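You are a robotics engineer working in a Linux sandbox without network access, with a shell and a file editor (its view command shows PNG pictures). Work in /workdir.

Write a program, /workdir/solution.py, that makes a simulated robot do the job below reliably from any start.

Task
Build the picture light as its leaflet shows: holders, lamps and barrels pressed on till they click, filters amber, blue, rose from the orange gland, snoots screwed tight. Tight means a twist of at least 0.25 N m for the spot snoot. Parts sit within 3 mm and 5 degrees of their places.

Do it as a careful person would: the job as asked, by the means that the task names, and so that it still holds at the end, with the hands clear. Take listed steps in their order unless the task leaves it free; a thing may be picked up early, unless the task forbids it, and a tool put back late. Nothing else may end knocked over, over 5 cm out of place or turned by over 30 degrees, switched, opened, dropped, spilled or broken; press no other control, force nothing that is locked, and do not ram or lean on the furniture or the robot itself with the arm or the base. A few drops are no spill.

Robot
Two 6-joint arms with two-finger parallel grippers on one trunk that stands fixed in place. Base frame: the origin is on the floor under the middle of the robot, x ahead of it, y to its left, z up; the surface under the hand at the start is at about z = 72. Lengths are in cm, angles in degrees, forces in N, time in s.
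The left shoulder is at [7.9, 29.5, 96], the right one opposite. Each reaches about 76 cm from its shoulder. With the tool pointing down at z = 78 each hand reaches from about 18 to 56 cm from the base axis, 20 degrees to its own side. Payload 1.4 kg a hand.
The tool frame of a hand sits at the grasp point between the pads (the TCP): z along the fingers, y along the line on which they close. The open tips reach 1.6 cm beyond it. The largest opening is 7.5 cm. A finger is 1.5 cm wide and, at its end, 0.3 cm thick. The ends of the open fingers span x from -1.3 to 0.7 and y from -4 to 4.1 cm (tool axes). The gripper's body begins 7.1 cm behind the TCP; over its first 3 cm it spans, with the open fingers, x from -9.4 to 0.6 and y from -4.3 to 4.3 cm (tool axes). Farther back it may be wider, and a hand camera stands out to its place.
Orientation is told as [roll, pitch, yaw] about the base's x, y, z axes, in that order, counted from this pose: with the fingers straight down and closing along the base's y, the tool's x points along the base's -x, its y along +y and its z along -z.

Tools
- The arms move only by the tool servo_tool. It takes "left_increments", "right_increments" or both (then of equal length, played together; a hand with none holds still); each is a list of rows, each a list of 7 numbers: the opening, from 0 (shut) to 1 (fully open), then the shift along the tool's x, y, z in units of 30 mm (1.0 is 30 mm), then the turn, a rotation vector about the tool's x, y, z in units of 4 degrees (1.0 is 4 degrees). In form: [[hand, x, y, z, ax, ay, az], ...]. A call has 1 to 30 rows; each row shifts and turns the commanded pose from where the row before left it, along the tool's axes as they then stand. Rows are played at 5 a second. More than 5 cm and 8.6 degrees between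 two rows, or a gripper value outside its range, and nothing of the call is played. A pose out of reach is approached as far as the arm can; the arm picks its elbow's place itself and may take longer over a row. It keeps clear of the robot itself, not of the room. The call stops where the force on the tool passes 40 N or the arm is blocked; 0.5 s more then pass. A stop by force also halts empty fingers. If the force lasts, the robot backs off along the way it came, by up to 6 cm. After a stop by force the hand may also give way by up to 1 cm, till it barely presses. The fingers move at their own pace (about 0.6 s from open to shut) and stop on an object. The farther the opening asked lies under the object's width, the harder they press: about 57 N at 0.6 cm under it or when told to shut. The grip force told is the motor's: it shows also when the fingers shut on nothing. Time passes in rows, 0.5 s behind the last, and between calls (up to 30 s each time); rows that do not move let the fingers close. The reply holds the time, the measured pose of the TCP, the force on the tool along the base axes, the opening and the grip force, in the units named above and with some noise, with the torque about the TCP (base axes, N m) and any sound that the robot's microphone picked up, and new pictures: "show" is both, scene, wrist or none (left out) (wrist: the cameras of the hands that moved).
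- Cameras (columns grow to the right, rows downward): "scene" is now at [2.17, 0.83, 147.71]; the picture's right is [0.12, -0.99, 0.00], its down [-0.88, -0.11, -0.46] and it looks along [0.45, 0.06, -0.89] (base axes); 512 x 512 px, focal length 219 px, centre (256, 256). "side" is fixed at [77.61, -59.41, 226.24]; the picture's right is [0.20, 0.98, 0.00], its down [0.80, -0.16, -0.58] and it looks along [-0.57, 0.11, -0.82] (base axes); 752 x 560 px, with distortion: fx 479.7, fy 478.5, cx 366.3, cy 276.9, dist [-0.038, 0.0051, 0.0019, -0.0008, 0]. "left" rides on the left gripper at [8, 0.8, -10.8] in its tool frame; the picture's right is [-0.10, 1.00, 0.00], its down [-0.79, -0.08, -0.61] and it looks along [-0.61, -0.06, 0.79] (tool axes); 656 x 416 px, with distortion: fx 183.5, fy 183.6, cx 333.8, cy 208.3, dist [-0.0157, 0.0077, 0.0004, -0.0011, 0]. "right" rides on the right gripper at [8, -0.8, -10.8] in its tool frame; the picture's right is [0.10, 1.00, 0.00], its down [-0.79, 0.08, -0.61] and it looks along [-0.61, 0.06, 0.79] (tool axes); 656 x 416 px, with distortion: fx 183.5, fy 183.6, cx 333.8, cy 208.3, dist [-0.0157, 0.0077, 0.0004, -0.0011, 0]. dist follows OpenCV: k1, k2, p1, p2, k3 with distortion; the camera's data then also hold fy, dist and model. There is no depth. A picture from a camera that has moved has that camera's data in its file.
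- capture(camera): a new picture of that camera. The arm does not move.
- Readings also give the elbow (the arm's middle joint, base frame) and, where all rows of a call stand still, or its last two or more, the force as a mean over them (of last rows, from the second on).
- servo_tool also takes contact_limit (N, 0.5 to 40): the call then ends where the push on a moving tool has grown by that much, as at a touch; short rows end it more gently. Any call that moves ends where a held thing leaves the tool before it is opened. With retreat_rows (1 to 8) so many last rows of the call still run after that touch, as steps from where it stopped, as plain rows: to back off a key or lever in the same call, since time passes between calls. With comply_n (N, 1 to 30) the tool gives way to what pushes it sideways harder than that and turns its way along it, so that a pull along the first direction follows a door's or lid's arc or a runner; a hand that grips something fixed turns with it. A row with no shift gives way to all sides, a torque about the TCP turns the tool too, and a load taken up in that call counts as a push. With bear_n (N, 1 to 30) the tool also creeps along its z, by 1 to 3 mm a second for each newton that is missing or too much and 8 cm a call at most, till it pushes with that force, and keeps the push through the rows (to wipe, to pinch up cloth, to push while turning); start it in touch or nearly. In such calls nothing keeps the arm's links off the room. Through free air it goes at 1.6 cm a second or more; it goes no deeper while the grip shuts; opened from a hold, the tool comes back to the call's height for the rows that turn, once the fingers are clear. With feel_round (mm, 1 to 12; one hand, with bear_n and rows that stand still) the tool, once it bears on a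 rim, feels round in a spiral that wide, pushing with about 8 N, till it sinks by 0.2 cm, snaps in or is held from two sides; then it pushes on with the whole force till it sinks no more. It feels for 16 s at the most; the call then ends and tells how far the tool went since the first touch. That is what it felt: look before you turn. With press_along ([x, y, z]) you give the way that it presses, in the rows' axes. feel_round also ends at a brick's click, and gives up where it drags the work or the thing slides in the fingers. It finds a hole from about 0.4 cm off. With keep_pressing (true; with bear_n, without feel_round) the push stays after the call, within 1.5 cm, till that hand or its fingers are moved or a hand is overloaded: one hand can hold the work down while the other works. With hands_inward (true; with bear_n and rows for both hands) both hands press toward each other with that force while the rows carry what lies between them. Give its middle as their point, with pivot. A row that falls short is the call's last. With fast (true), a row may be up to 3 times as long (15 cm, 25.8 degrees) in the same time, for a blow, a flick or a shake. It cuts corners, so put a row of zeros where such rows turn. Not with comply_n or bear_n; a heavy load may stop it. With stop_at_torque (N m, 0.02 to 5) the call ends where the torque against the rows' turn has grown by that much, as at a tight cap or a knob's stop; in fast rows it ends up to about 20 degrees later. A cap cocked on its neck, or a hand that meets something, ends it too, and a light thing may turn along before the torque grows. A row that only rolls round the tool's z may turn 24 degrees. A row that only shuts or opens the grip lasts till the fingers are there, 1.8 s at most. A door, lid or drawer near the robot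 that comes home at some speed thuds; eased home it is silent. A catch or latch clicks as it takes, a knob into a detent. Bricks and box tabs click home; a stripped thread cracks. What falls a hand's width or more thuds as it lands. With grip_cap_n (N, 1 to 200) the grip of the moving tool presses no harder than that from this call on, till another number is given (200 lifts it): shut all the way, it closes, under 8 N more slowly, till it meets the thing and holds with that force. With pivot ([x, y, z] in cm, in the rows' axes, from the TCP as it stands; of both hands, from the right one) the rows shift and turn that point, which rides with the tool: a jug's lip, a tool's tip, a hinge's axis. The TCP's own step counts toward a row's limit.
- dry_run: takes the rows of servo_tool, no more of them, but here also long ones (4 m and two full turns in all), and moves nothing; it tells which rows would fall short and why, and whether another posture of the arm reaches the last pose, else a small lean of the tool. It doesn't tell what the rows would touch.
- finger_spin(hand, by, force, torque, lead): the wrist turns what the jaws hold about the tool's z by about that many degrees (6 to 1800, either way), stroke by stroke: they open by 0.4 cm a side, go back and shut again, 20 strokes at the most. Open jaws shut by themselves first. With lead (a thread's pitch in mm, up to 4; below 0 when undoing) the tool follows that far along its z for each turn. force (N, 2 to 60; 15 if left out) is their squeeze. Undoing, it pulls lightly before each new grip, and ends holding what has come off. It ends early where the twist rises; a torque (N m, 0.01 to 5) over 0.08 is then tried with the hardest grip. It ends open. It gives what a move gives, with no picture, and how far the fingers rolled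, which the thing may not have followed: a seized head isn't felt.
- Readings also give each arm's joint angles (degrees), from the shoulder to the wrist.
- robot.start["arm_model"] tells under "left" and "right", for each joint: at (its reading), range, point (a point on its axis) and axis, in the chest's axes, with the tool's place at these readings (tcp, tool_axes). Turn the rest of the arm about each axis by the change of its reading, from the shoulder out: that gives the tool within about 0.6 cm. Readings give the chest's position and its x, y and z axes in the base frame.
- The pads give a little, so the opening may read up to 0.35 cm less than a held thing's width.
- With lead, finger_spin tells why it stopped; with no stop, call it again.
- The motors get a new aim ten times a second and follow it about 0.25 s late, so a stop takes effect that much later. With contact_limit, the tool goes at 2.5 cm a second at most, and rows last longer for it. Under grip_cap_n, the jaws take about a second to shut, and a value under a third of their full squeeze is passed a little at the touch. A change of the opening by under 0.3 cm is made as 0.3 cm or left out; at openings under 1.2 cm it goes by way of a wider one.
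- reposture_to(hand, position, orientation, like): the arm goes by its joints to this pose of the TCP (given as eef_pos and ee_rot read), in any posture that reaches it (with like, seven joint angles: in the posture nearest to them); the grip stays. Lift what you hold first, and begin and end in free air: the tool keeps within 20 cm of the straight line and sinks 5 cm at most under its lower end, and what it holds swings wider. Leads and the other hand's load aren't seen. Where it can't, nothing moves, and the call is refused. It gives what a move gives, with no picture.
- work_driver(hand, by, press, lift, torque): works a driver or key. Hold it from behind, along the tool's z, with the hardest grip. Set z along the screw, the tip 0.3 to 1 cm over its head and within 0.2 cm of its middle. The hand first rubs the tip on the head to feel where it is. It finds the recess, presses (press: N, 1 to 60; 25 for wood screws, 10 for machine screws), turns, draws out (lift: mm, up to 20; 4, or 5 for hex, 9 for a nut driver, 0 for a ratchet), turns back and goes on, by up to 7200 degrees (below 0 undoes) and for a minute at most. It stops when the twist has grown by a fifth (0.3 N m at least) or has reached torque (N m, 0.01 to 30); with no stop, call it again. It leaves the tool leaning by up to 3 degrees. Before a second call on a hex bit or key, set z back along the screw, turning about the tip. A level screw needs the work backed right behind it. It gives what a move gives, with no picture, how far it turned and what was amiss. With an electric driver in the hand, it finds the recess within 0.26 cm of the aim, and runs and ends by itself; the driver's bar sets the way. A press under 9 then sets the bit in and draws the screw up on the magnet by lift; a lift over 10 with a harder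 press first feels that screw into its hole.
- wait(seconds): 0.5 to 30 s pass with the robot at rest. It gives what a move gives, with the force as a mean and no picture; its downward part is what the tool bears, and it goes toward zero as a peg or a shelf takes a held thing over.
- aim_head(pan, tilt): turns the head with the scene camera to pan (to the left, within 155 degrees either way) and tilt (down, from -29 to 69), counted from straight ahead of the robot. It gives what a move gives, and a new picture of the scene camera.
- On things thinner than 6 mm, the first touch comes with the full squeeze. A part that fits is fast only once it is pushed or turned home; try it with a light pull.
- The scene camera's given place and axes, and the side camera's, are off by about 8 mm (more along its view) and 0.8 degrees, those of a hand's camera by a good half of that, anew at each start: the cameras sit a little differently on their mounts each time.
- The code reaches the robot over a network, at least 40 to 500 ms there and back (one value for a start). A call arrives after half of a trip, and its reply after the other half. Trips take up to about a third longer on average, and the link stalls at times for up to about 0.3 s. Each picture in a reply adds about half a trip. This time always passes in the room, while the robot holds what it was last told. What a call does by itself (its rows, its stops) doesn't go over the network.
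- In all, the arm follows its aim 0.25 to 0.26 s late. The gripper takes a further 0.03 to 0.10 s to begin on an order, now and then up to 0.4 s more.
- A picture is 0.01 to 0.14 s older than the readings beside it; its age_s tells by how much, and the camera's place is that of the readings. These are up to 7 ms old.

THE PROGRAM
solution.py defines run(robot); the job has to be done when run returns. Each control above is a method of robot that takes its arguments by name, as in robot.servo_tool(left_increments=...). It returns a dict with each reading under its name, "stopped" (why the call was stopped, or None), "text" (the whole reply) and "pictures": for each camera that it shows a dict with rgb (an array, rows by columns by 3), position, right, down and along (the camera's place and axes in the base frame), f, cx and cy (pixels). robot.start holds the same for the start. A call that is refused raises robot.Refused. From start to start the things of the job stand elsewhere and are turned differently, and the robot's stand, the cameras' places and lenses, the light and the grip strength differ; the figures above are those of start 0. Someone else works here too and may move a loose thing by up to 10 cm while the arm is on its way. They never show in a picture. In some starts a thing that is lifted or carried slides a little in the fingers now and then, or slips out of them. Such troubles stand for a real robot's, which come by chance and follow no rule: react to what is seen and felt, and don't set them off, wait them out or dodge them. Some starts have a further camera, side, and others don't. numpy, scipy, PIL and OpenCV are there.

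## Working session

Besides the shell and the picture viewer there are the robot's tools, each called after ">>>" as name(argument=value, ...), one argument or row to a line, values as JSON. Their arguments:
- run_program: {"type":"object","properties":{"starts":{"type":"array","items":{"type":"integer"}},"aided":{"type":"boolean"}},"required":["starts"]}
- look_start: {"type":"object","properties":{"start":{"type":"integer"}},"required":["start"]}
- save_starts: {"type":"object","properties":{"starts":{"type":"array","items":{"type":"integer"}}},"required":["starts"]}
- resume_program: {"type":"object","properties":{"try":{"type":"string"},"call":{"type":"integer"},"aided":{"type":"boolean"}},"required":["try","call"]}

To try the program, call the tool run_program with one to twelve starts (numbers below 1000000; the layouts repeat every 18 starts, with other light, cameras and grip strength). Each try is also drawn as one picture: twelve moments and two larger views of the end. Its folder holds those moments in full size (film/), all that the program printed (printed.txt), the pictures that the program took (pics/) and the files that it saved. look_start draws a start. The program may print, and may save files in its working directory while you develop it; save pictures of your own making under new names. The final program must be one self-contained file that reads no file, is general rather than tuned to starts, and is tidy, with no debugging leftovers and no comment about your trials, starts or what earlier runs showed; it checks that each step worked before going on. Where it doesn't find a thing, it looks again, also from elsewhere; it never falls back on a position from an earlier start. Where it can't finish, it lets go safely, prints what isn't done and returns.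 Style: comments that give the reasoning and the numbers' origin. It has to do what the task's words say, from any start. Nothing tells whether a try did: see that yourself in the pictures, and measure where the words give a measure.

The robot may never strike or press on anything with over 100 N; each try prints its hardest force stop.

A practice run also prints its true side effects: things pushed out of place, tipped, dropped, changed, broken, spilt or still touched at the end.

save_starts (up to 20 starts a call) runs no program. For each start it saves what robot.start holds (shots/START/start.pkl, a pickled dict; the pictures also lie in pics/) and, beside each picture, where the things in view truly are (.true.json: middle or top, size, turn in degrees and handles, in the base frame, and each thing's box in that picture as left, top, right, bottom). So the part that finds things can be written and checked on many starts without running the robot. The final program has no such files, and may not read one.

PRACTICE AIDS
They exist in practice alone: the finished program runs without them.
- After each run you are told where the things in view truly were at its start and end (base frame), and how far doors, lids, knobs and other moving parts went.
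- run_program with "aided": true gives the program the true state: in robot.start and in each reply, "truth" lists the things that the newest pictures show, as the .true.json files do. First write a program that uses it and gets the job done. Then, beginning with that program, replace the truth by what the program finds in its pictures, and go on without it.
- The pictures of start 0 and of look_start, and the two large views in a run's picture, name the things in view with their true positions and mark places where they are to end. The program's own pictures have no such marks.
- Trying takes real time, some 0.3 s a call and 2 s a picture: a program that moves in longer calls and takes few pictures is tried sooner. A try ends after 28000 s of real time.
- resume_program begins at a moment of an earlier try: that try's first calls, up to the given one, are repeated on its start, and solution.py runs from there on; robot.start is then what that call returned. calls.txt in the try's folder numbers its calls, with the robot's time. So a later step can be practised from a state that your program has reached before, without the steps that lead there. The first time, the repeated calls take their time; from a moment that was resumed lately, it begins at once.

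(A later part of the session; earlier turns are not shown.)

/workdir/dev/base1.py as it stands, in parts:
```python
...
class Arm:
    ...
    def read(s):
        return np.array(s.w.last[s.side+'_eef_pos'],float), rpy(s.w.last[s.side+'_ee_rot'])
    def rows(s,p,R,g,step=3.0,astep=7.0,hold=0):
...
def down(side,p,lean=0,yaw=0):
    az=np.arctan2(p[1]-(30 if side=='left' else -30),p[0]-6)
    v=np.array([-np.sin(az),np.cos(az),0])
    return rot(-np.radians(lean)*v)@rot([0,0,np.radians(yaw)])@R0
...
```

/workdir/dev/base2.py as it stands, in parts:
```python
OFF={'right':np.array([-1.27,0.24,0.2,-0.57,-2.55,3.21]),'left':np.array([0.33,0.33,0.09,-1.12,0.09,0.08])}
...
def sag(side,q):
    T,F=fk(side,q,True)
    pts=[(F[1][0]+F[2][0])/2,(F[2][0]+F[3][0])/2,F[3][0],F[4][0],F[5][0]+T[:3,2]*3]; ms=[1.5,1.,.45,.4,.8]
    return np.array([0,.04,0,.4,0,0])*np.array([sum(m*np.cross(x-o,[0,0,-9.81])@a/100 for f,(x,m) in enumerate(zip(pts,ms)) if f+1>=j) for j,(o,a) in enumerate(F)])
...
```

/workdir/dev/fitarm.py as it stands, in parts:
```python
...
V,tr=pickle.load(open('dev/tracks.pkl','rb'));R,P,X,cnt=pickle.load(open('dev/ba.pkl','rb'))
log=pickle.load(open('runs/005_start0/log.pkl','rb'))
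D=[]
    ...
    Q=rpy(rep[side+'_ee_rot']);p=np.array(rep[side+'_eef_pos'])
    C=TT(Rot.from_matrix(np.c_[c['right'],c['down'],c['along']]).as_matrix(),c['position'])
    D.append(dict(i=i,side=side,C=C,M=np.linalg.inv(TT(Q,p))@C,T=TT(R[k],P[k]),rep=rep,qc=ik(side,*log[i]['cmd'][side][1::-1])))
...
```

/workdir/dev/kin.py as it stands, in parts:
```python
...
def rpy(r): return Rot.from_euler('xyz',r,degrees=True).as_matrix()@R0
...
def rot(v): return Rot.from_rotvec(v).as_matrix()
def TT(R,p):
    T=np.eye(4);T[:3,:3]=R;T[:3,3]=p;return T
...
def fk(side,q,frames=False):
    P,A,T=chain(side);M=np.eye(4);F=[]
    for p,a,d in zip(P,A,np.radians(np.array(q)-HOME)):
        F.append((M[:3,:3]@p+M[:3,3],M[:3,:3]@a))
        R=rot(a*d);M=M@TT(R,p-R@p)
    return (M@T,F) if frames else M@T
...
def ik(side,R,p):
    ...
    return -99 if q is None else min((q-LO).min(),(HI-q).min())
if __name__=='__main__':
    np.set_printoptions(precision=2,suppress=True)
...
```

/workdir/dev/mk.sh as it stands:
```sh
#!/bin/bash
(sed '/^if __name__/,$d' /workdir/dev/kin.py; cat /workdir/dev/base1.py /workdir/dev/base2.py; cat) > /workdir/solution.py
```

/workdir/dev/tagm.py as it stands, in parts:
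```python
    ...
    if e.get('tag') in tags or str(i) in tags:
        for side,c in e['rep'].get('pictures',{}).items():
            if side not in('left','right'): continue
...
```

View /workdir/dev/m.png

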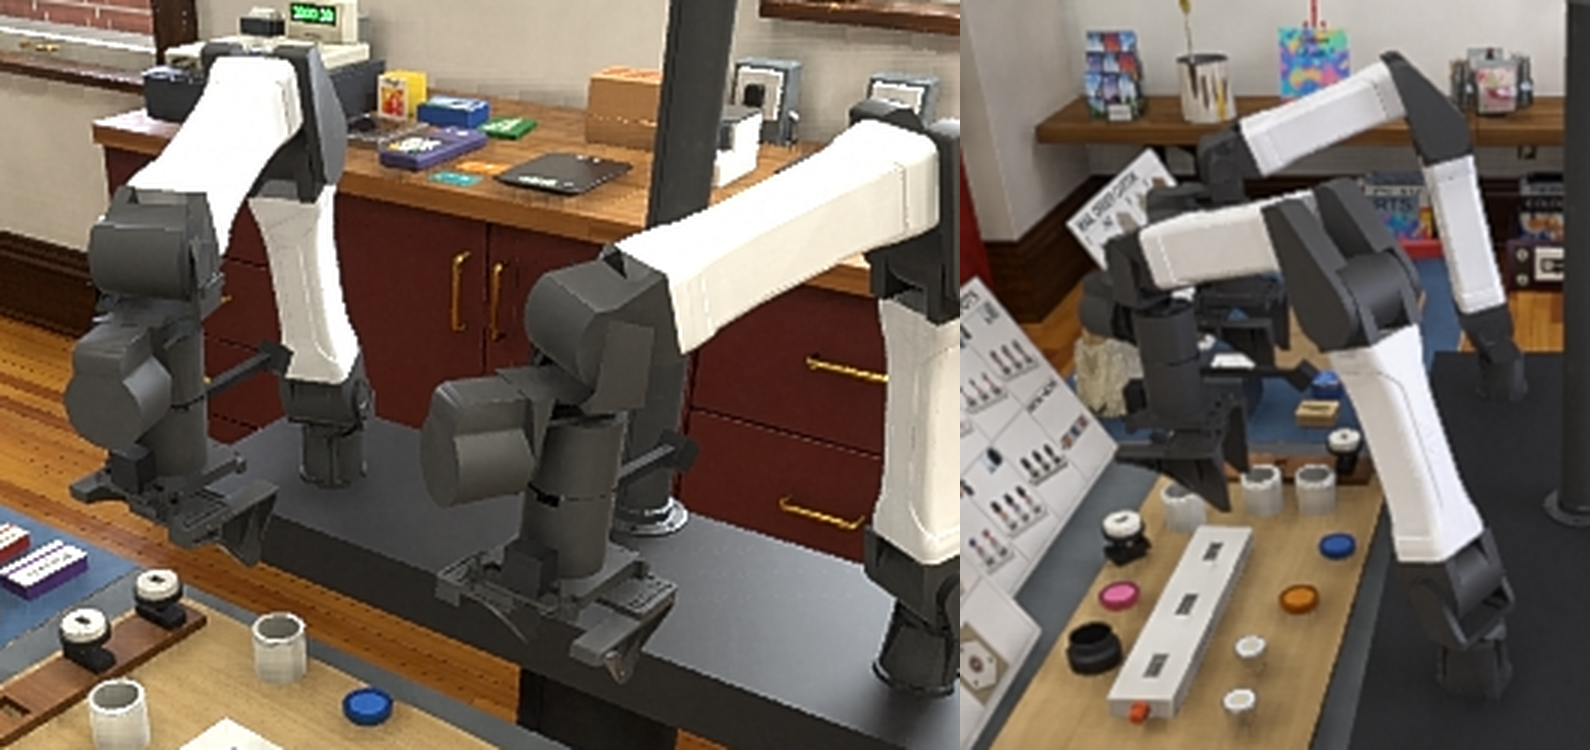

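```bash
cd /workdir; cat > dev/ortho.py <<'E'
import sys,cv2; sys.path.insert(0,'dev')
exec(open('dev/kin.py').read().split('if __name__')[0]); exec(open('dev/base1.py').read()); exec(open('dev/base2.py').read())
log=pickle.load(open('runs/005_start0/log.pkl','rb'))
MN={'left':([.29,-.13,.01],[-.4,.31,.44]),'right':([-.12,.13,.18],[.11,.4,.21])}
def cam(e,side):
    r=e['rep'];c=r['pictures'][side];Q=rpy(r[side+'_ee_rot']);p=np.array(r[side+'_eef_pos'])
    M=np.linalg.inv(TT(Q,p))@TT(np.c_[c['right'],c['down'],c['along']],c['position'])
    q=ik(side,Q,p);q=q+OFF[side]+sag(side,q)+PLAY*(ik(side,*e['cmd'][side][1::-1])-q)
    return fk(side,q)@M@TT(rot(np.radians(MN[side][0])),MN[side][1]),c
def ortho(z,xs,ys):
    X,Y=np.meshgrid(xs,ys,indexing='ij');P=np.stack([X,Y,np.full_like(X,z)],-1);st=[]
    for e in log:
        if e.get('tag')!='cal':continue
        for side in e['rep']['pictures']:
            T,c=cam(e,side);d=(P-T[:3,3])@T[:3,:3];x=d[...,0]/d[...,2];y=d[...,1]/d[...,2];r2=x*x+y*y;k=c['dist']
            f=1+k[0]*r2+k[1]*r2*r2;u=c['f']*(x*f+2*k[2]*x*y+k[3]*(r2+2*x*x))+c['cx'];v=c['fy']*(y*f+k[2]*(r2+2*y*y)+2*k[3]*x*y)+c['cy']
            ok=(d[...,2]>1)&(u>0)&(u<655)&(v>0)&(v<415)&((v<175)|(abs(u-340)>170))&(np.linalg.norm(d,axis=-1)<45)
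            im=cv2.remap(c['rgb'],u.astype('f4'),v.astype('f4'),cv2.INTER_LINEAR).astype('f2');im[~ok]=np.nan;st.append(im)
    return np.nan_to_num(np.concatenate([np.nanmedian(np.array([s[i:i+50] for s in st]).astype('f4'),0) for i in range(0,len(xs),50)])).astype('u1')
import warnings;warnings.simplefilter('ignore')
s=15;xs=np.arange(58,10,-1/s);ys=np.arange(55,-45,-1/s)
im=ortho(73.2,xs,ys)
for x in range(10,59,5): cv2.putText(im,str(x),(0,int((58-x)*s)+4),0,.4,(0,255,0));im[min(int((58-x)*s),len(xs)-1),20::6]=(0,255,0)
for y in range(-40,55,5): cv2.putText(im,str(y),(int((55-y)*s)-8,10),0,.4,(0,255,0));im[12::6,int((55-y)*s)]=(0,255,0)
cv2.imwrite('dev/m.png',im[...,::-1])
E
python3 dev/ortho.py
```

```text
(no output)
```

View /workdir/dev/m.png

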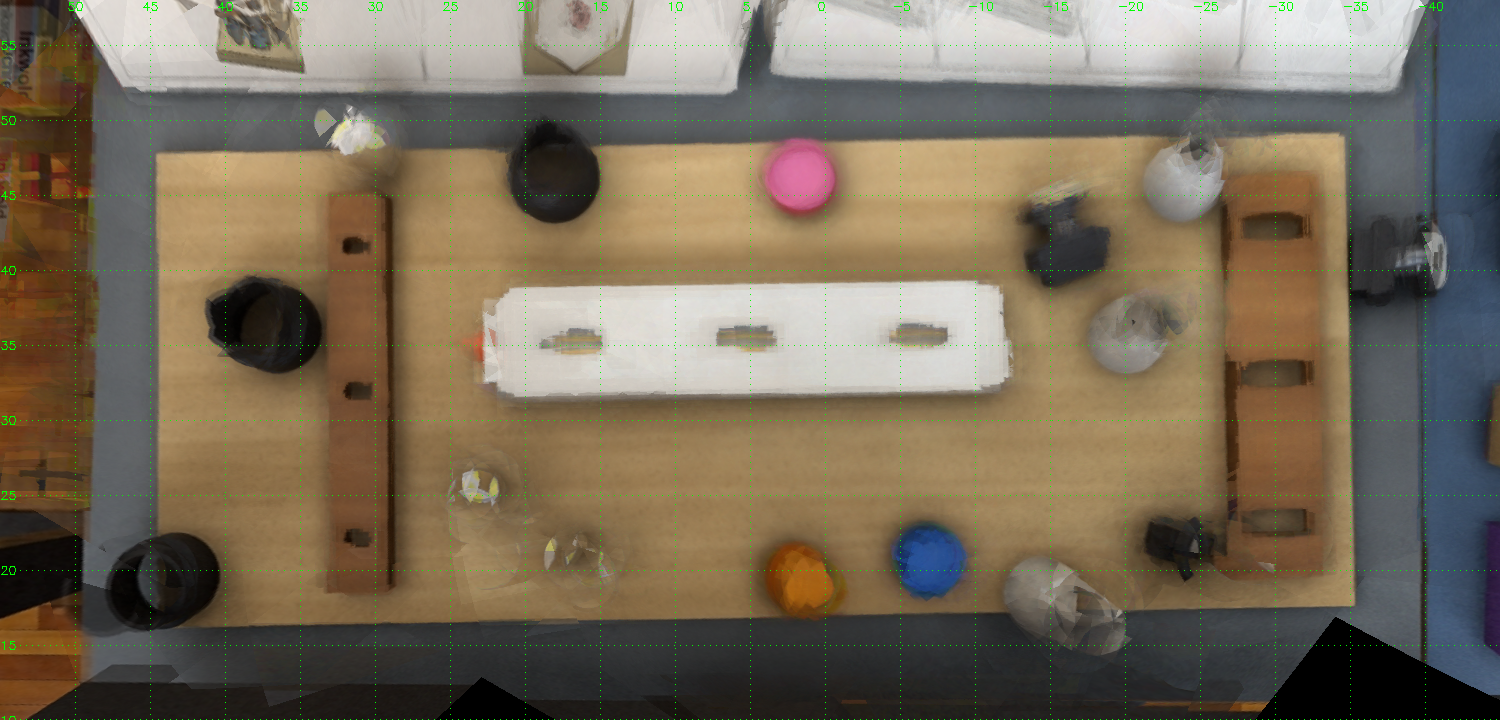

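```bash
cd /workdir; mkdir -p dev/src; cat > dev/src/00_head.py <<'E'
"""Build the three-spot picture light with two soft arms and their hand cameras."""
import cv2
import numpy as np
from scipy.optimize import least_squares
from scipy.spatial import ConvexHull
from scipy.spatial.transform import Rotation

E
cat > dev/src/10_kin.py <<'E'

# ---------------------------------------------------------------------------
# Poses and arm kinematics (cm and degrees; a pose is a 4 x 4 matrix)
# ---------------------------------------------------------------------------

X, Y, Z = np.eye(3)
FINGERS_DOWN = np.diag([-1.0, 1.0, -1.0])


def turn(axis, degrees):
    """Rotation matrix (or a stack of them) about the axis numbered 0, 1 or 2."""
    angle = np.radians(degrees)
    i, j = (axis + 1) % 3, (axis + 2) % 3
    matrix = np.zeros(np.shape(angle) + (3, 3))
    matrix[..., axis, axis] = 1
    matrix[..., i, i] = matrix[..., j, j] = np.cos(angle)
    matrix[..., j, i] = np.sin(angle)
    matrix[..., i, j] = -np.sin(angle)
    return matrix


def from_vector(degrees):
    return Rotation.from_rotvec(np.radians(degrees)).as_matrix()


def to_vector(matrix):
    return np.degrees(Rotation.from_matrix(matrix).as_rotvec())


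def pose(place=(0, 0, 0), rotation=np.eye(3)):
    place, rotation = np.asarray(place, float), np.asarray(rotation, float)
    result = np.zeros(np.broadcast_shapes(place.shape[:-1], rotation.shape[:-2]) + (4, 4))
    result[..., :3, :3], result[..., :3, 3], result[..., 3, 3] = rotation, place, 1
    return result


def inverse(frame):
    back = np.swapaxes(frame[..., :3, :3], -1, -2)
    return pose(-(back @ frame[..., :3, 3:])[..., 0], back)


def apply(frame, points):
    return points @ np.swapaxes(frame[..., :3, :3], -1, -2) + frame[..., None, :3, 3]


def shifted(frame, shift):
    return pose(shift) @ frame


def nudged(frame, step):
    """The frame moved by step[:3] and turned about its own origin by step[3:]."""
    return pose(frame[:3, 3] + step[:3], from_vector(step[3:]) @ frame[:3, :3])


def between(first, last, share):
    rotation = from_vector(share * to_vector(last[:3, :3] @ first[:3, :3].T))
    return pose(first[:3, 3] + share * (last[:3, 3] - first[:3, 3]), rotation @ first[:3, :3])


def unit(vectors):
    return vectors / np.maximum(np.linalg.norm(vectors, axis=-1, keepdims=True), 1e-9)


def wrapped(angle, period=360.0):
    return (angle + period / 2) % period - period / 2


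def heading(vector):
    return np.degrees(np.arctan2(vector[..., 1], vector[..., 0]))


def angle_between(first, second):
    return np.degrees(np.arccos(np.clip(np.sum(unit(first) * unit(second), -1), -1, 1)))


# The links, read from robot.start["arm_model"] with the upper arm upright and the
# fingers down. Joints are counted alike on both arms: swing, shoulder, elbow, wrist
# pitch, wrist tilt, roll; the three pitch joints as the robot reads them.
LINKS = np.array([[0, 0, 0], [2, 0, 0], [0, 0, 26.4], [24.5, 0, 6], [0, 0, -7.4], [0, 0, 0]])
JOINT_AXES = (2, 1, 1, 1, 0, 2)
JOINT_ZERO = np.array([0, 0, 90, 90, 0, 0])
TOOL_IN_WRIST = np.array([-4.4, 0, -16.63])
# The joints' ranges less 5 degrees for the errors of the readings. The elbow stays 22
# degrees short of straight, where the robot's own solver begins to cut poses short.
JOINT_LOW = np.array([-100, -30, 36, -83, -70, -112])
JOINT_HIGH = np.array([100, 110, 168, 83, 70, 112])


def joint_frames(base, joints):
    """The frames of the six joints and of the tool; joints may be a stack."""
    frame, frames = pose(base), []
    for k, (link, axis) in enumerate(zip(LINKS, JOINT_AXES)):
        frame = frame @ pose(link, turn(axis, joints[..., k] - JOINT_ZERO[k]))
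        frames.append(frame)
    return frames + [frame @ pose(TOOL_IN_WRIST, FINGERS_DOWN)]


def forward(base, joints):
    return joint_frames(base, np.asarray(joints, float))[-1]


def backward(base, tool):
    """Closed-form inverse kinematics, elbow up; out of reach, the elbow comes out straight."""
    wrist_axes = tool[..., :3, :3] @ FINGERS_DOWN
    wrist = tool[..., :3, 3] - wrist_axes @ TOOL_IN_WRIST - base
    swing = heading(wrist)
    local = turn(2, -swing) @ wrist_axes
    pitch = np.arctan2(local[..., 0, 2], local[..., 2, 2])
    tilt = -np.arcsin(np.clip(local[..., 1, 2], -1, 1))
    roll = np.arctan2(local[..., 1, 0], local[..., 1, 1])
    out = np.hypot(wrist[..., 0], wrist[..., 1]) - LINKS[1, 0] - LINKS[4, 2] * np.sin(pitch)
    up = wrist[..., 2] - LINKS[4, 2] * np.cos(pitch)
    upper, fore = LINKS[2, 2], np.linalg.norm(LINKS[3])
    bend = np.arccos(np.clip((out**2 + up**2 - upper**2 - fore**2) / (2 * upper * fore), -1, 1))
    shoulder = np.arctan2(out, up) - np.arctan2(fore * np.sin(bend), upper + fore * np.cos(bend))
    elbow = bend + np.arctan2(LINKS[3, 2], LINKS[3, 0])
    rest = np.degrees([shoulder, elbow, np.pi + pitch - shoulder - elbow, tilt, roll])
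    return np.stack([swing, *rest], -1)


def joint_room(joints):
    """Degrees left to the nearest end of a joint's range (negative: out of reach)."""
    return np.minimum(joints - JOINT_LOW, JOINT_HIGH - joints).min(-1)


def jacobian(base, joints, point):
    """Shift of a point on the hand (cm) and turn of the hand (degrees) per joint degree."""
    frames = joint_frames(base, joints)
    axes = np.array([frame[:3, axis] for frame, axis in zip(frames, JOINT_AXES)])
    levers = point - np.array([frame[:3, 3] for frame in frames[:6]])
    return np.vstack([np.radians(np.cross(axes, levers)).T, axes.T])

E
cat > dev/src/20_solids.py <<'E'

# ---------------------------------------------------------------------------
# Solid models: they say what a camera should see and what a hand would hit
# ---------------------------------------------------------------------------

(UNKNOWN, HAND, WOOD, RACK, TABLE, BLACK, WHITE, GREY, METAL, HOLE, LED, GLAND,
 AMBER, BLUE, ROSE, LENS) = range(16)


class Solid:
    """A convex solid round the given corners, less any convex holes."""

    def __init__(self, corners, side, top=None, holes=(), smooth=False):
        self.corners, self.holes = np.asarray(corners, float), list(holes)
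        hull = ConvexHull(self.corners)
        _, first, face = np.unique(hull.equations.round(5) + 0.0, axis=0,
                                   return_index=True, return_inverse=True)
        self.normals, self.offsets = hull.equations[first, :3], hull.equations[first, 3]
        self.paints = np.where(self.normals[:, 2] > 0.999, side if top is None else top, side)
        self.side, self.smooth = side, smooth
        ends, faces = [], []
        for i, neighbours in enumerate(hull.neighbors):
            for j in neighbours[(neighbours > i) & (face[neighbours] != face[i])]:
                ends.append(np.intersect1d(hull.simplices[i], hull.simplices[j]))
                faces.append((face[i], face[j]))
        self.edge_ends, self.edge_faces = self.corners[np.array(ends)], np.array(faces)
        self.middle = (self.corners.min(0) + self.corners.max(0)) / 2
        self.radius = np.linalg.norm(self.corners - self.middle, axis=1).max()

    def crossing(self, eye, rays):
        """Where rays from the eye enter and leave the solid, and the face they enter by."""
        slope = rays @ self.normals.T
        reach = -(self.normals @ eye + self.offsets) / np.where(np.abs(slope) < 1e-9, 1e-9, slope)
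        entering = np.where(slope < -1e-9, reach, -np.inf)
        return entering.max(1), np.where(slope >= -1e-9, reach, np.inf).min(1), entering.argmax(1)

    def hit(self, eye, rays):
        near, far, face = self.crossing(eye, rays)
        paint = self.paints[face]
        for hole in self.holes:
            start, end, _ = hole.crossing(eye, rays)
            inside = (start <= near) & (near < end)
            near, paint = np.where(inside, end, near), np.where(inside, hole.side, paint)
        return np.where((near < far) & (near > 0), near, np.inf), paint

    def distance(self, points):
        """A lower bound of the distance from the solid (negative inside)."""
        return (points @ self.normals.T + self.offsets).max(-1)

    def edges(self, eye):
        """The ends of the edges that may show from the eye."""
        facing = (self.normals @ eye + self.offsets > 0)[self.edge_faces]
        paints = self.paints[self.edge_faces]
        shown = (facing[:, 0] != facing[:, 1]) | (facing[:, 0] & (paints[:, 0] != paints[:, 1]))
        flat = np.abs(self.edge_ends[:, 0, 2] - self.edge_ends[:, 1, 2]) < 1e-6
        ends = [self.edge_ends[shown | (facing.any(1) & flat)]]
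        for hole in self.holes:
            rim = np.all(hole.edge_ends[:, :, 2] >= self.corners[:, 2].max(), 1)
            ends.append(np.minimum(hole.edge_ends[rim], [np.inf, np.inf, self.corners[:, 2].max()]))
        return np.concatenate(ends)


def block(length, width, low, high, side, top=None, holes=(), at=(0, 0)):
    corners = [(at[0] + x * length / 2, at[1] + y * width / 2, z)
               for x in (-1, 1) for y in (-1, 1) for z in (low, high)]
    return Solid(corners, side, top, holes)


def drum(rings, side, top=None, holes=(), sides=24):
    """A solid of revolution through rings of (diameter, height)."""
    angles = np.arange(sides) * 2 * np.pi / sides
    # The polygon's sides and corners lie equally far inside and outside the circle.
    scale = 1 / (1 + np.cos(np.pi / sides))
    corners = [(diameter * scale * np.cos(a), diameter * scale * np.sin(a), z)
               for diameter, z in rings for a in angles]
    return Solid(corners, side, top, holes)


def cylinder(diameter, low, high, side, top=None, holes=()):
    return drum([(diameter, low), (diameter, high)], side, top, holes)


class Thing:
    """A kind of thing at a pose; a part's origin is the middle of its underside."""

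    def __init__(self, kind, frame, solids=None):
        self.kind, self.frame = kind, frame
        self.solids = SHAPES[kind] if solids is None else solids

    def at(self, frame):
        return Thing(self.kind, frame, self.solids)

    def distance(self, points):
        local = (points - self.frame[:3, 3]) @ self.frame[:3, :3]
        return np.min([solid.distance(local) for solid in self.solids], 0)


def cast(eye, rays, things):
    """Distance, paint and number of the thing that each unit ray meets first."""
    depth = np.full(len(rays), np.inf)
    paint, owner = np.full(len(rays), UNKNOWN), np.full(len(rays), -1)
    for number, thing in enumerate(things):
        axes = thing.frame[:3, :3]
        own_eye, own_rays = (eye - thing.frame[:3, 3]) @ axes, rays @ axes
        for solid in thing.solids:
            towards = solid.middle - own_eye
            aimed = np.flatnonzero(towards @ towards - np.maximum(own_rays @ towards, 0)**2
                                   < solid.radius**2)
            if len(aimed):
                near, colour = solid.hit(own_eye, own_rays[aimed])
                closer = near < depth[aimed]
                chosen = aimed[closer]
                depth[chosen], paint[chosen], owner[chosen] = near[closer], colour[closer], number
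    return depth, paint, owner

E
cat > dev/lib.py <<'E'
import glob,os,sys,pickle
_d='/workdir/dev/src'
for _f in sorted(glob.glob(_d+'/*.py')): exec(compile(open(_f).read(),_f,'exec'))
np.set_printoptions(precision=2,suppress=True,linewidth=200)
E
python3 - <<'E'
exec(open('/workdir/dev/lib.py').read())
b=np.array([6,-30,96.])
T=pose([44.92,-14.59,99.6],Rotation.from_euler('xyz',[0.6,-48.6,-0.2],degrees=True).as_matrix()@FINGERS_DOWN)
q=backward(b,T);print(q, abs(forward(b,q)-T).max())
print(backward(b,np.stack([T,T])).shape, forward(b,np.stack([q,q])).shape)
J=jacobian(b,q,T[:3,3]);print(J); print(forward(b,q+[0,0,0,0,1,0])[:3,3]-T[:3,3])
s=cylinder(5,0,5,GREY,WHITE,[cylinder(4,-1,6,HOLE)]);print(len(s.normals),len(s.edge_ends),s.edges(np.array([10,0,20.])).shape)
E
```

```text
[ 27.48   1.77 109.48  23.41 -19.83 -19.06] 1.7763568394002505e-15
(2, 6) (2, 4, 4)
[[-0.27  0.06 -0.35 -0.3  -0.08  0.  ]
 [ 0.68  0.03 -0.18 -0.16  0.27 -0.08]
 [ 0.   -0.69 -0.68 -0.24 -0.05 -0.  ]
 [ 0.   -0.46 -0.46 -0.46  0.62 -0.75]
 [ 0.    0.89  0.89  0.89  0.32 -0.01]
 [ 1.    0.    0.    0.    0.71  0.66]]
[-0.08  0.27 -0.05]
26 72 (60, 2, 3)
```

```bash
cd /workdir; cat > dev/src/25_shapes.py <<'E'

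def bar_shape(l=33.0, w=6.8, h=2.6, sl=3.9, sw=2.1, pitch=11.0):
    slots = [block(sl, sw, h - 1.0, 3, HOLE, at=(x, 0)) for x in (-pitch, 0, pitch)]
    return [block(l, w, 0, h, GREY, WHITE, slots), block(1.8, 1.5, 0.55, 2.05, GLAND, at=(-l / 2 - 0.9, 0))]


def board_shape(l=79.6, w=31.6, rh=0.8, x1=34.6, w1=6.0, l1=26.0, y1=0.0, x2=-26.0, w2=4.0, l2=26.0, y2=0.0,
                a1=4.0, b1=2.2, a2=1.7, b2=1.3, p=10.0):
    return [block(l, w, -1.2, 0, WOOD),
            block(w1, l1, 0, rh, RACK, at=(x1, y1), holes=[block(a1, b1, 0.05, 2, HOLE, at=(x1, y1 + y)) for y in (-p, 0, p)]),
            block(w2, l2, 0, rh, RACK, at=(x2, y2), holes=[block(a2, b2, 0.05, 2, HOLE, at=(x2, y2 + y)) for y in (-p, 0, p)])]


SHAPES = {"bar": bar_shape(), "board": board_shape()}
E
cat > dev/src/30_view.py <<'E'

# ---------------------------------------------------------------------------
# Pictures, and fitting a model's edges to them
# ---------------------------------------------------------------------------

# Usual colours of the paints. Only the direction of the change from one to another is
# used, so the light does not matter. Paints that mirror or vary are left out.
COLOURS = np.full((16, 3), np.nan)
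for _paint, _colour in {
        HAND: (45, 45, 48), WOOD: (165, 135, 88), RACK: (130, 82, 50), TABLE: (95, 103, 112),
        BLACK: (35, 35, 37), WHITE: (215, 215, 213), GREY: (160, 156, 150), HOLE: (85, 80, 72),
        LED: (200, 180, 80), GLAND: (190, 70, 25), AMBER: (225, 130, 35), BLUE: (40, 100, 190),
        ROSE: (230, 100, 160)}.items():
    COLOURS[_paint] = _colour


class View:
    """One picture of a hand camera, with the readings that tell where it was taken."""

    def __init__(self, arm, picture, state):
        self.arm, self.state, self.rgb = arm, state, picture["rgb"]
        self.focal = np.array([picture["f"], picture.get("fy", picture["f"])])
        self.centre = np.array([picture["cx"], picture["cy"]])
        self.lens = np.array(picture.get("dist", np.zeros(5)), float)
        self.size = np.array(self.rgb.shape[1::-1])
        self.place()

    def place(self):
        self.tool = self.arm.true_pose(self.state)
        self.camera = self.tool @ self.arm.mount()
        self.hand = Thing("hand", self.tool, hand_solids(self.state.width))

    @property
    def eye(self):
        return self.camera[:3, 3]

    def bent(self, flat):
        k1, k2, p1, p2, k3 = self.lens
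        x, y = flat[..., 0], flat[..., 1]
        r2 = np.minimum(x * x + y * y, 6.0)  # the picture's corners are at 4.7
        radial = 1 + r2 * (k1 + r2 * (k2 + r2 * k3))
        return np.stack([x * radial + 2 * p1 * x * y + p2 * (r2 + 2 * x * x),
                         y * radial + p1 * (r2 + 2 * y * y) + 2 * p2 * x * y], -1)

    def pixels(self, points, camera=None):
        camera = self.camera if camera is None else camera
        local = (points - camera[:3, 3]) @ camera[:3, :3]
        # The given centre counts from the pixels' corners, arrays from their middles.
        return (self.bent(local[..., :2] / np.maximum(local[..., 2:], 1e-3)) * self.focal
                + self.centre - HALF_PIXEL)

    def rays(self, pixels):
        wanted = (pixels + HALF_PIXEL - self.centre) / self.focal
        flat = wanted.copy()
        for _ in range(5):
            flat += 0.9 * (wanted - self.bent(flat))
        return unit(np.concatenate([flat, np.ones(flat.shape[:-1] + (1,))], -1)) @ self.camera[:3, :3].T

    def inside(self, pixels, border=0):
        return np.all((pixels >= border) & (pixels <= self.size - 1 - border), -1)

    def sample(self, pixels):
        spots = pixels.reshape(len(pixels), -1, 2).astype(np.float32)
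        values = cv2.remap(self.rgb.astype(np.float32), spots, None, cv2.INTER_CUBIC,
                           borderMode=cv2.BORDER_REPLICATE)
        return values.reshape(pixels.shape[:-1] + (3,))


HALF_PIXEL = 0.5


class Edges:
    """The model edges of a thing that show in a view, and where the picture has them."""

    def __init__(self, view, thing, others, reach, spacing=3.0):
        self.view = view
        self.points, self.normals, self.change = self.expected(view, thing, others, spacing)
        self.shown = len(self.points)
        self.targets = np.zeros((0, 2))
        if self.shown:
            self.search(view.pixels(apply(thing.frame, self.points)), reach)

    @staticmethod
    def expected(view, thing, others, spacing):
        own_eye = (view.eye - thing.frame[:3, 3]) @ thing.frame[:3, :3]
        ends = np.concatenate([solid.edges(own_eye) for solid in thing.solids])
        along = ends[:, 1] - ends[:, 0]
        distance = np.linalg.norm(ends.mean(1) - own_eye, axis=1)
        counts = np.linalg.norm(along, axis=1) / distance * view.focal[0] / spacing
        counts = np.clip(np.round(counts), 1, 60).astype(int)
        edge = np.repeat(np.arange(len(ends)), counts)
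        share = (np.arange(len(edge)) - np.repeat(np.cumsum(counts) - counts, counts) + 0.5) / counts[edge]
        points = ends[edge, 0] + share[:, None] * along[edge]
        placed = apply(thing.frame, points)
        pixels = view.pixels(placed)
        tangent = view.pixels(apply(thing.frame, points + 0.02 * unit(along[edge]))) - pixels
        keep = view.inside(pixels, 4)
        points, placed, pixels = points[keep], placed[keep], pixels[keep]
        normals = unit(tangent[keep][:, ::-1] * [1, -1])
        # An edge counts if it is the nearest thing on its ray, with one paint on either
        # side of it for some pixels, so that no neighbouring edge draws it aside.
        steps = np.array([-1.8, -0.3, 0.3, 1.8])
        rays = view.rays((pixels + steps[:, None, None] * normals).reshape(-1, 2))
        depth, paint, owner = (a.reshape(4, -1) for a in cast(view.eye, rays, [thing, view.hand, *others]))
        nearest = np.minimum(depth[1], depth[2])
        keep = ((np.abs(nearest - np.linalg.norm(placed - view.eye, axis=1)) < 0.015 * nearest + 0.1)
                & (paint[1] != paint[2]) & (paint[0] == paint[1]) & (paint[2] == paint[3])
                & ~(paint == HAND).any(0) & (owner[1:3] == 0).any(0))
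        return points[keep], normals[keep], (COLOURS[paint[2]] - COLOURS[paint[1]])[keep]

    def search(self, pixels, reach):
        steps = np.arange(-reach - 1, reach + 1.1, 0.5)
        across = steps[:, None, None] * self.normals[:, None, None]
        sideways = np.array([-1, 0, 1])[:, None] * (self.normals[:, ::-1] * [1, -1])[:, None, None]
        profile = self.view.sample(pixels[:, None, None] + across + sideways).mean(2)
        slope = profile[:, 2:] - profile[:, :-2]
        known = np.isfinite(self.change[:, :1])
        strength = np.where(known, np.sum(slope * unit(np.nan_to_num(self.change))[:, None], -1),
                            np.linalg.norm(slope, axis=-1))
        left, middle, right = strength[:, :-2], strength[:, 1:-1], strength[:, 2:]
        peaks = np.where((middle >= left) & (middle > right), middle, 0)
        best = np.argmax(peaks * np.exp(-0.5 * (steps[2:-2] / reach)**2), 1)
        left, middle, right, peak = (a[np.arange(len(best)), best] for a in (left, middle, right, peaks))
        offset = steps[2:-2][best] + 0.25 * (right - left) / np.maximum(2 * middle - left - right, 1e-6)
        found = peak > 9  # grey levels a pixel; the grain stays under this
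        self.points, self.normals = self.points[found], self.normals[found]
        self.targets = pixels[found] + offset[found, None] * self.normals

    def misses(self, frame, camera=None):
        """How many pixels the edges of the thing at this pose lie off those found."""
        return np.sum((self.view.pixels(apply(frame, self.points), camera) - self.targets) * self.normals, -1)


def robust_step(misses, start, spread, scale, prior=None):
    """Improve the numbers in `start` so that misses(numbers), in pixels, gets small.

    Misses over `scale` count less and less. The numbers are drawn to `prior` (else to
    where they begin) within `spread`. Returns the numbers and their covariance.
    """
    numbers = np.array(start, float)
    prior = numbers.copy() if prior is None else prior
    now = misses(numbers)
    slopes = np.stack([misses(numbers + step) - now for step in 1e-3 * np.eye(len(numbers))], 1) / 1e-3
    step = np.zeros(len(numbers))
    for _ in range(6):
        # An edge point is good to 0.3 px, but neighbours err together: count it as 1 px.
        weights = 1 / (1 + ((now + slopes @ step) / scale)**2)**2
        weights *= min(1.0, 1.0 / scale)**2
        covariance = np.linalg.inv((slopes.T * weights) @ slopes + np.diag(1 / spread**2))
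        step = -covariance @ ((slopes.T * weights) @ now + (numbers - prior) / spread**2)
    return numbers + step, covariance

E
cat > dev/src/27_hand.py <<'E'

def hand_solids(width):
    return [Solid([(x, s * (width / 2 + y), z) for x, y, z in
                   [(0.7, 0, 1.6), (-1.3, 0, 1.6), (0.7, .4, 1.6), (-1.3, .4, 1.6), (0.7, 0, -7), (0.7, 3.2, -7), (-8, 0, -7), (-8, 3.2, -7)]], HAND) for s in (-1, 1)] + [
        block(10.2, 10, -11, -6.8, HAND, at=(-4.3, 0)), block(7, 7, -22, -11, HAND, at=(-4.4, 0))]
E
cat > dev/src/40_arm.py <<'E'

# ---------------------------------------------------------------------------
# The arms: what the readings truly mean
# ---------------------------------------------------------------------------

# The true joints differ from the read ones by an offset, found anew at each start, and by
# two small terms that belong to the build (fitted to camera poses): a sag under the weight
# that a joint carries, in degrees per N m, and a share of the joint's lag behind its aim.
SAG = np.array([0, 0.04, 0, 0.4, 0, 0])
PLAY = np.array([-0.44, -0.05, -0.03, -0.02, -0.16, -0.12])
LINK_WEIGHTS = np.array([14.7, 9.8, 4.4, 3.9, 7.8])  # N


def sag(base, joints):
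    frames = joint_frames(base, joints)
    at = [frame[:3, 3] for frame in frames]
    middles = np.array([(at[1] + at[2]) / 2, (at[2] + at[3]) / 2, at[3], at[4], at[5] + 6.5 * frames[6][:3, 2]])
    torques = [np.cross(middles[max(k - 1, 0):] - at[k], -Z).T @ LINK_WEIGHTS[max(k - 1, 0):]
               @ frames[k][:3, axis] / 100 for k, axis in enumerate(JOINT_AXES)]
    return SAG * torques


def read_pose(reply, side):
    rotation = Rotation.from_euler("xyz", reply[side + "_ee_rot"], degrees=True).as_matrix()
    return pose(reply[side + "_eef_pos"], rotation @ FINGERS_DOWN)


class State:
    """An arm's readings at one moment."""

    def __init__(self, side, base, reply, aim):
        self.read = read_pose(reply, side)
        self.joints = backward(base, self.read)
        self.lag = np.zeros(6) if aim is None else backward(base, aim) - self.joints
        self.bend = sag(base, self.joints) + PLAY * np.clip(self.lag, -1, 1)
        self.width, self.grip = reply[side + "_width"], reply[side + "_grip_force"]
        self.force = np.array(reply.get(side + "_mean force", reply[side + "_contact_force"]))
        self.torque = np.array(reply[side + "_torque"])


class ArmModel:
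    """One arm's geometry with its errors: six joint offsets and the camera's mounting."""

    # Spread of the errors, from the task's notes: joints (degrees), camera (cm, degrees).
    SPREAD = np.array([2.5] * 6 + [0.45] * 3 + [0.35] * 3)

    def __init__(self, side, start):
        self.side = side
        swing_axis, shoulder = start["arm_model"][side]["point"][:2]
        self.base = np.round(start["chest position"], 1) + [*swing_axis[:2], shoulder[2]]
        picture = start["pictures"][side]
        axes = Rotation.from_matrix(np.stack([picture[k] for k in ("right", "down", "along")], 1))
        self.given_mount = inverse(read_pose(start, side)) @ pose(picture["position"], axes.as_matrix())
        self.errors = np.zeros(12)

    def true_pose(self, state, errors=None):
        errors = self.errors if errors is None else errors
        return forward(self.base, state.joints + state.bend + errors[:6])

    def mount(self, errors=None):
        return nudged(self.given_mount, (self.errors if errors is None else errors)[6:])

E
cat >> dev/lib.py <<'E'
def load_old(run,tags=None):
    """views from an experiment log"""
    log=pickle.load(open(run+'/log.pkl','rb'))
    arms={s:ArmModel(s,log[0]['rep']) for s in('left','right')};V=[]
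    for i,e in enumerate(log):
        if i and (tags is None or e.get('tag') in tags):
            for side,c in e['rep'].get('pictures',{}).items():
                if side in arms:
                    v=View(arms[side],c,State(side,arms[side].base,e['rep'],pose(*e['cmd'][side][:2])));v.i=i;v.entry=e;V.append(v)
    return log,arms,V
def overlay(view,things,others=(),scale=3,crop=None,found=None,label=None):
    im=cv2.resize(view.rgb[...,::-1],None,fx=scale,fy=scale,interpolation=cv2.INTER_CUBIC)
    def dot(p,c):
        for x,y in (p+.5)*scale-.5: cv2.circle(im,(int(round(x*4)),int(round(y*4))),3,c,-1,cv2.LINE_8,2)
    for t in things:
        oth=[o for o in list(things)+list(others) if o is not t]
        if t.kind=='hand':
            for s in t.solids:
                for a,b in s.edge_ends: dot(np.clip(view.pixels(apply(t.frame,np.linspace(a,b,25))),-9,999),(255,255,0))
            continue
        p,n,c=Edges.expected(view,t,oth,3.0)
        dot(view.pixels(apply(t.frame,p)),(0,255,0))
    for e in found or []: dot(e.targets,(0,0,255))
    if crop is not None:
        x0,y0,x1,y1=[int(c) for c in crop];P=300*scale
        im=cv2.copyMakeBorder(im,P,P,P,P,0)[P+y0*scale:P+y1*scale,P+x0*scale:P+x1*scale].copy()
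    cv2.putText(im,str(getattr(view,'i','')) if label is None else label,(3,12),0,.45,(0,255,255))
    return im
def sheet(ims,cols,out='/workdir/dev/m.png'):
    h=max(i.shape[0] for i in ims);w=max(i.shape[1] for i in ims)
    W=np.zeros((h*((len(ims)+cols-1)//cols),w*cols,3),np.uint8)
    for k,i in enumerate(ims): W[k//cols*h:k//cols*h+i.shape[0],k%cols*w:k%cols*w+i.shape[1]]=i
    cv2.imwrite(out,W)
def corner_fit(view_things,fn,dims,free,move,x0,sp,its,extra=None):
    pass
E
cat > dev/geo1.py <<'E'
exec(open('/workdir/dev/lib.py').read())
import inspect,time
HALF_PIXEL=float(sys.argv[1])
log,arms,V=load_old('runs/005_start0',['cal'])
arms['left'].errors[:6]=[-.33,.33,.09,-1.12,.09,.08]; arms['right'].errors[:6]=[-1.27,.24,.2,-.57,2.55,-3.21]
arms['left'].errors[6:9]=arms['left'].given_mount[:3,:3]@[-.4,.31,.44];arms['right'].errors[6:9]=arms['right'].given_mount[:3,:3]@[.11,.4,.21]
def defaults(f): return {k:v.default for k,v in inspect.signature(f).parameters.items()}
db,dd=defaults(bar_shape),defaults(board_shape);kb=[k for k in db if k!='h'];kd=list(dd)
x=np.r_[arms['left'].errors,arms['right'].errors,35.2,4.9,-89,32.6,4.9,-89,73.2,[db[k] for k in kb],[dd[k] for k in kd],PLAY,SAG,0,0]
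n=len(x);o=31+len(kb)+len(kd)
def things(x):
    return [Thing('bar',pose([x[24],x[25],x[30]],turn(2,x[26])),bar_shape(**dict(zip(kb,x[31:])))),Thing('board',pose([x[27],x[28],x[30]],turn(2,x[29])),board_shape(**dict(zip(kd,x[31+len(kb):]))))]
def allc(t): return np.concatenate([s.corners for s in t.solids]+[np.minimum(h.corners,[1e9,1e9,s.corners[:,2].max()]) for s in t.solids for h in s.holes])
def bary(t,P):
    C=allc(t);out=[]
    pairs=np.array([(i,j) for i in range(len(C)) for j in range(i) if i//8==j//8 and (np.abs(C[i]-C[j])>1e-6).sum()==1])
    A=C[pairs[:,0]];D=C[pairs[:,1]]-A
    s=np.clip(((P[:,None]-A)*D).sum(-1)/(D*D).sum(-1),0,1);k=np.linalg.norm(A+s[...,None]*D-P[:,None],axis=-1).argmin(1)
    return pairs[k],s[np.arange(len(P)),k][:,None]
for v in V: v.s0=sag(v.arm.base,v.state.joints)/np.where(SAG==0,1,SAG)
def cam(v,x):
    e=x[:12] if v.arm.side=='left' else x[12:24]
    v.state.bend=v.s0*x[o+6:o+12]+x[o:o+6]*np.clip(v.state.lag,-1,1)
    return v.arm.true_pose(v.state,e)@v.arm.mount(e)
prior=x.copy();prior[:24]=0
sp=np.r_[ArmModel.SPREAD,ArmModel.SPREAD,[5]*6,.02,[.5]*(o-31),[.1]*6,[.05,.05,.05,.3,.05,.05],1,1e-3]
for reach in (6,5,4,3,2,2,1.5,1.5):
    arms['left'].errors=x[:12];arms['right'].errors=x[12:24];T=things(x);E=[]
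    for v in V:
        cam(v,x);v.place()
        for k in (0,1):
            e=Edges(v,T[k],[T[1-k]],reach,5)
            if len(e.points): e.k=k;e.b=bary(T[k],e.points);E.append(e)
    def mis(x):
        T=things(x);C=[apply(t.frame,allc(t)) for t in T];cams={id(v):cam(v,x) for v in V};out=[]
        for e in E:
            pr,s=e.b;P=C[e.k][pr[:,0]]*(1-s)+C[e.k][pr[:,1]]*s
            out.append(((e.view.pixels(P,cams[id(e.view)])-e.targets)*e.normals).sum(1)+x[-2]*0)
        return np.concatenate(out)
    x,cov=robust_step(mis,x,sp,reach/2.5,prior);r=mis(x);print(reach,len(r),'med',np.median(abs(r)).round(3),(abs(r)<.5).mean().round(2))
print(x[:12],x[12:24],x[24:31],sep='\n');print({k:float(round(v,2)) for k,v in zip(kb+kd,x[31:])});print(x[o:])
pickle.dump(x,open('dev/geo1.pkl','wb'))
T=things(x);sheet([overlay(v,T+[v.hand],scale=2,crop=(0,0,656,330)) for v in (V[4],V[37])],1)
E
time python3 dev/geo1.py 0; python3 dev/geo1.py 0.5 | tail -6
```

```text
6 13323 med 0.37 0.6
5 13419 med 0.347 0.63
4 13338 med 0.334 0.65
3 13220 med 0.315 0.67
2 13010 med 0.295 0.69
2 12965 med 0.296 0.7
1.5 12746 med 0.28 0.71
1.5 12724 med 0.282 0.71
[-0.4  -1.45  0.78 -1.12  0.16  0.08 -0.48 -0.53  0.34  0.03  0.28  0.06]
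[-1.2  -1.46  0.93 -0.45  2.53 -3.3  -0.37  0.31  0.21 -0.25 -0.2   0.03]
[ 34.75   4.94 -89.11  32.58   4.91 -89.11  73.21]
{'l': 79.33, 'w': 31.66, 'sl': 4.08, 'sw': 1.69, 'pitch': 10.95, 'rh': 1.2, 'x1': 34.32, 'w1': 6.01, 'l1': 25.81, 'y1': -0.36, 'x2': -25.84, 'w2': 3.92, 'l2': 25.78, 'y2': -0.39, 'a1': 4.15, 'b1': 1.78, 'a2': 1.76, 'b2': 1.13, 'p': 9.42}
[-0.4  -0.08 -0.04 -0.03 -0.13 -0.11  0.    0.12  0.    0.58  0.    0.    0.    0.  ]
1.5 12716 med 0.289 0.71
[-0.39 -1.36  0.77 -1.13  0.14  0.07 -0.47 -0.57  0.34  0.06  0.38  0.07]
[-1.18 -1.43  0.91 -0.4   2.52 -3.31 -0.37  0.25  0.26 -0.24 -0.12  0.03]
[ 34.74   4.94 -89.11  32.57   4.91 -89.1   73.21]
{'l': 79.31, 'w': 31.67, 'sl': 4.08, 'sw': 1.69, 'pitch': 10.95, 'rh': 1.19, 'x1': 34.32, 'w1': 6.01, 'l1': 25.79, 'y1': -0.35, 'x2': -25.83, 'w2': 3.92, 'l2': 25.77, 'y2': -0.37, 'a1': 4.15, 'b1': 1.78, 'a2': 1.76, 'b2': 1.14, 'p': 9.42}
[-0.38 -0.08 -0.04 -0.03 -0.13 -0.1   0.    0.12  0.    0.57  0.    0.    0.    0.  ]
real	0m16.038s
user	0m16.832s
sys	0m0.245s
```

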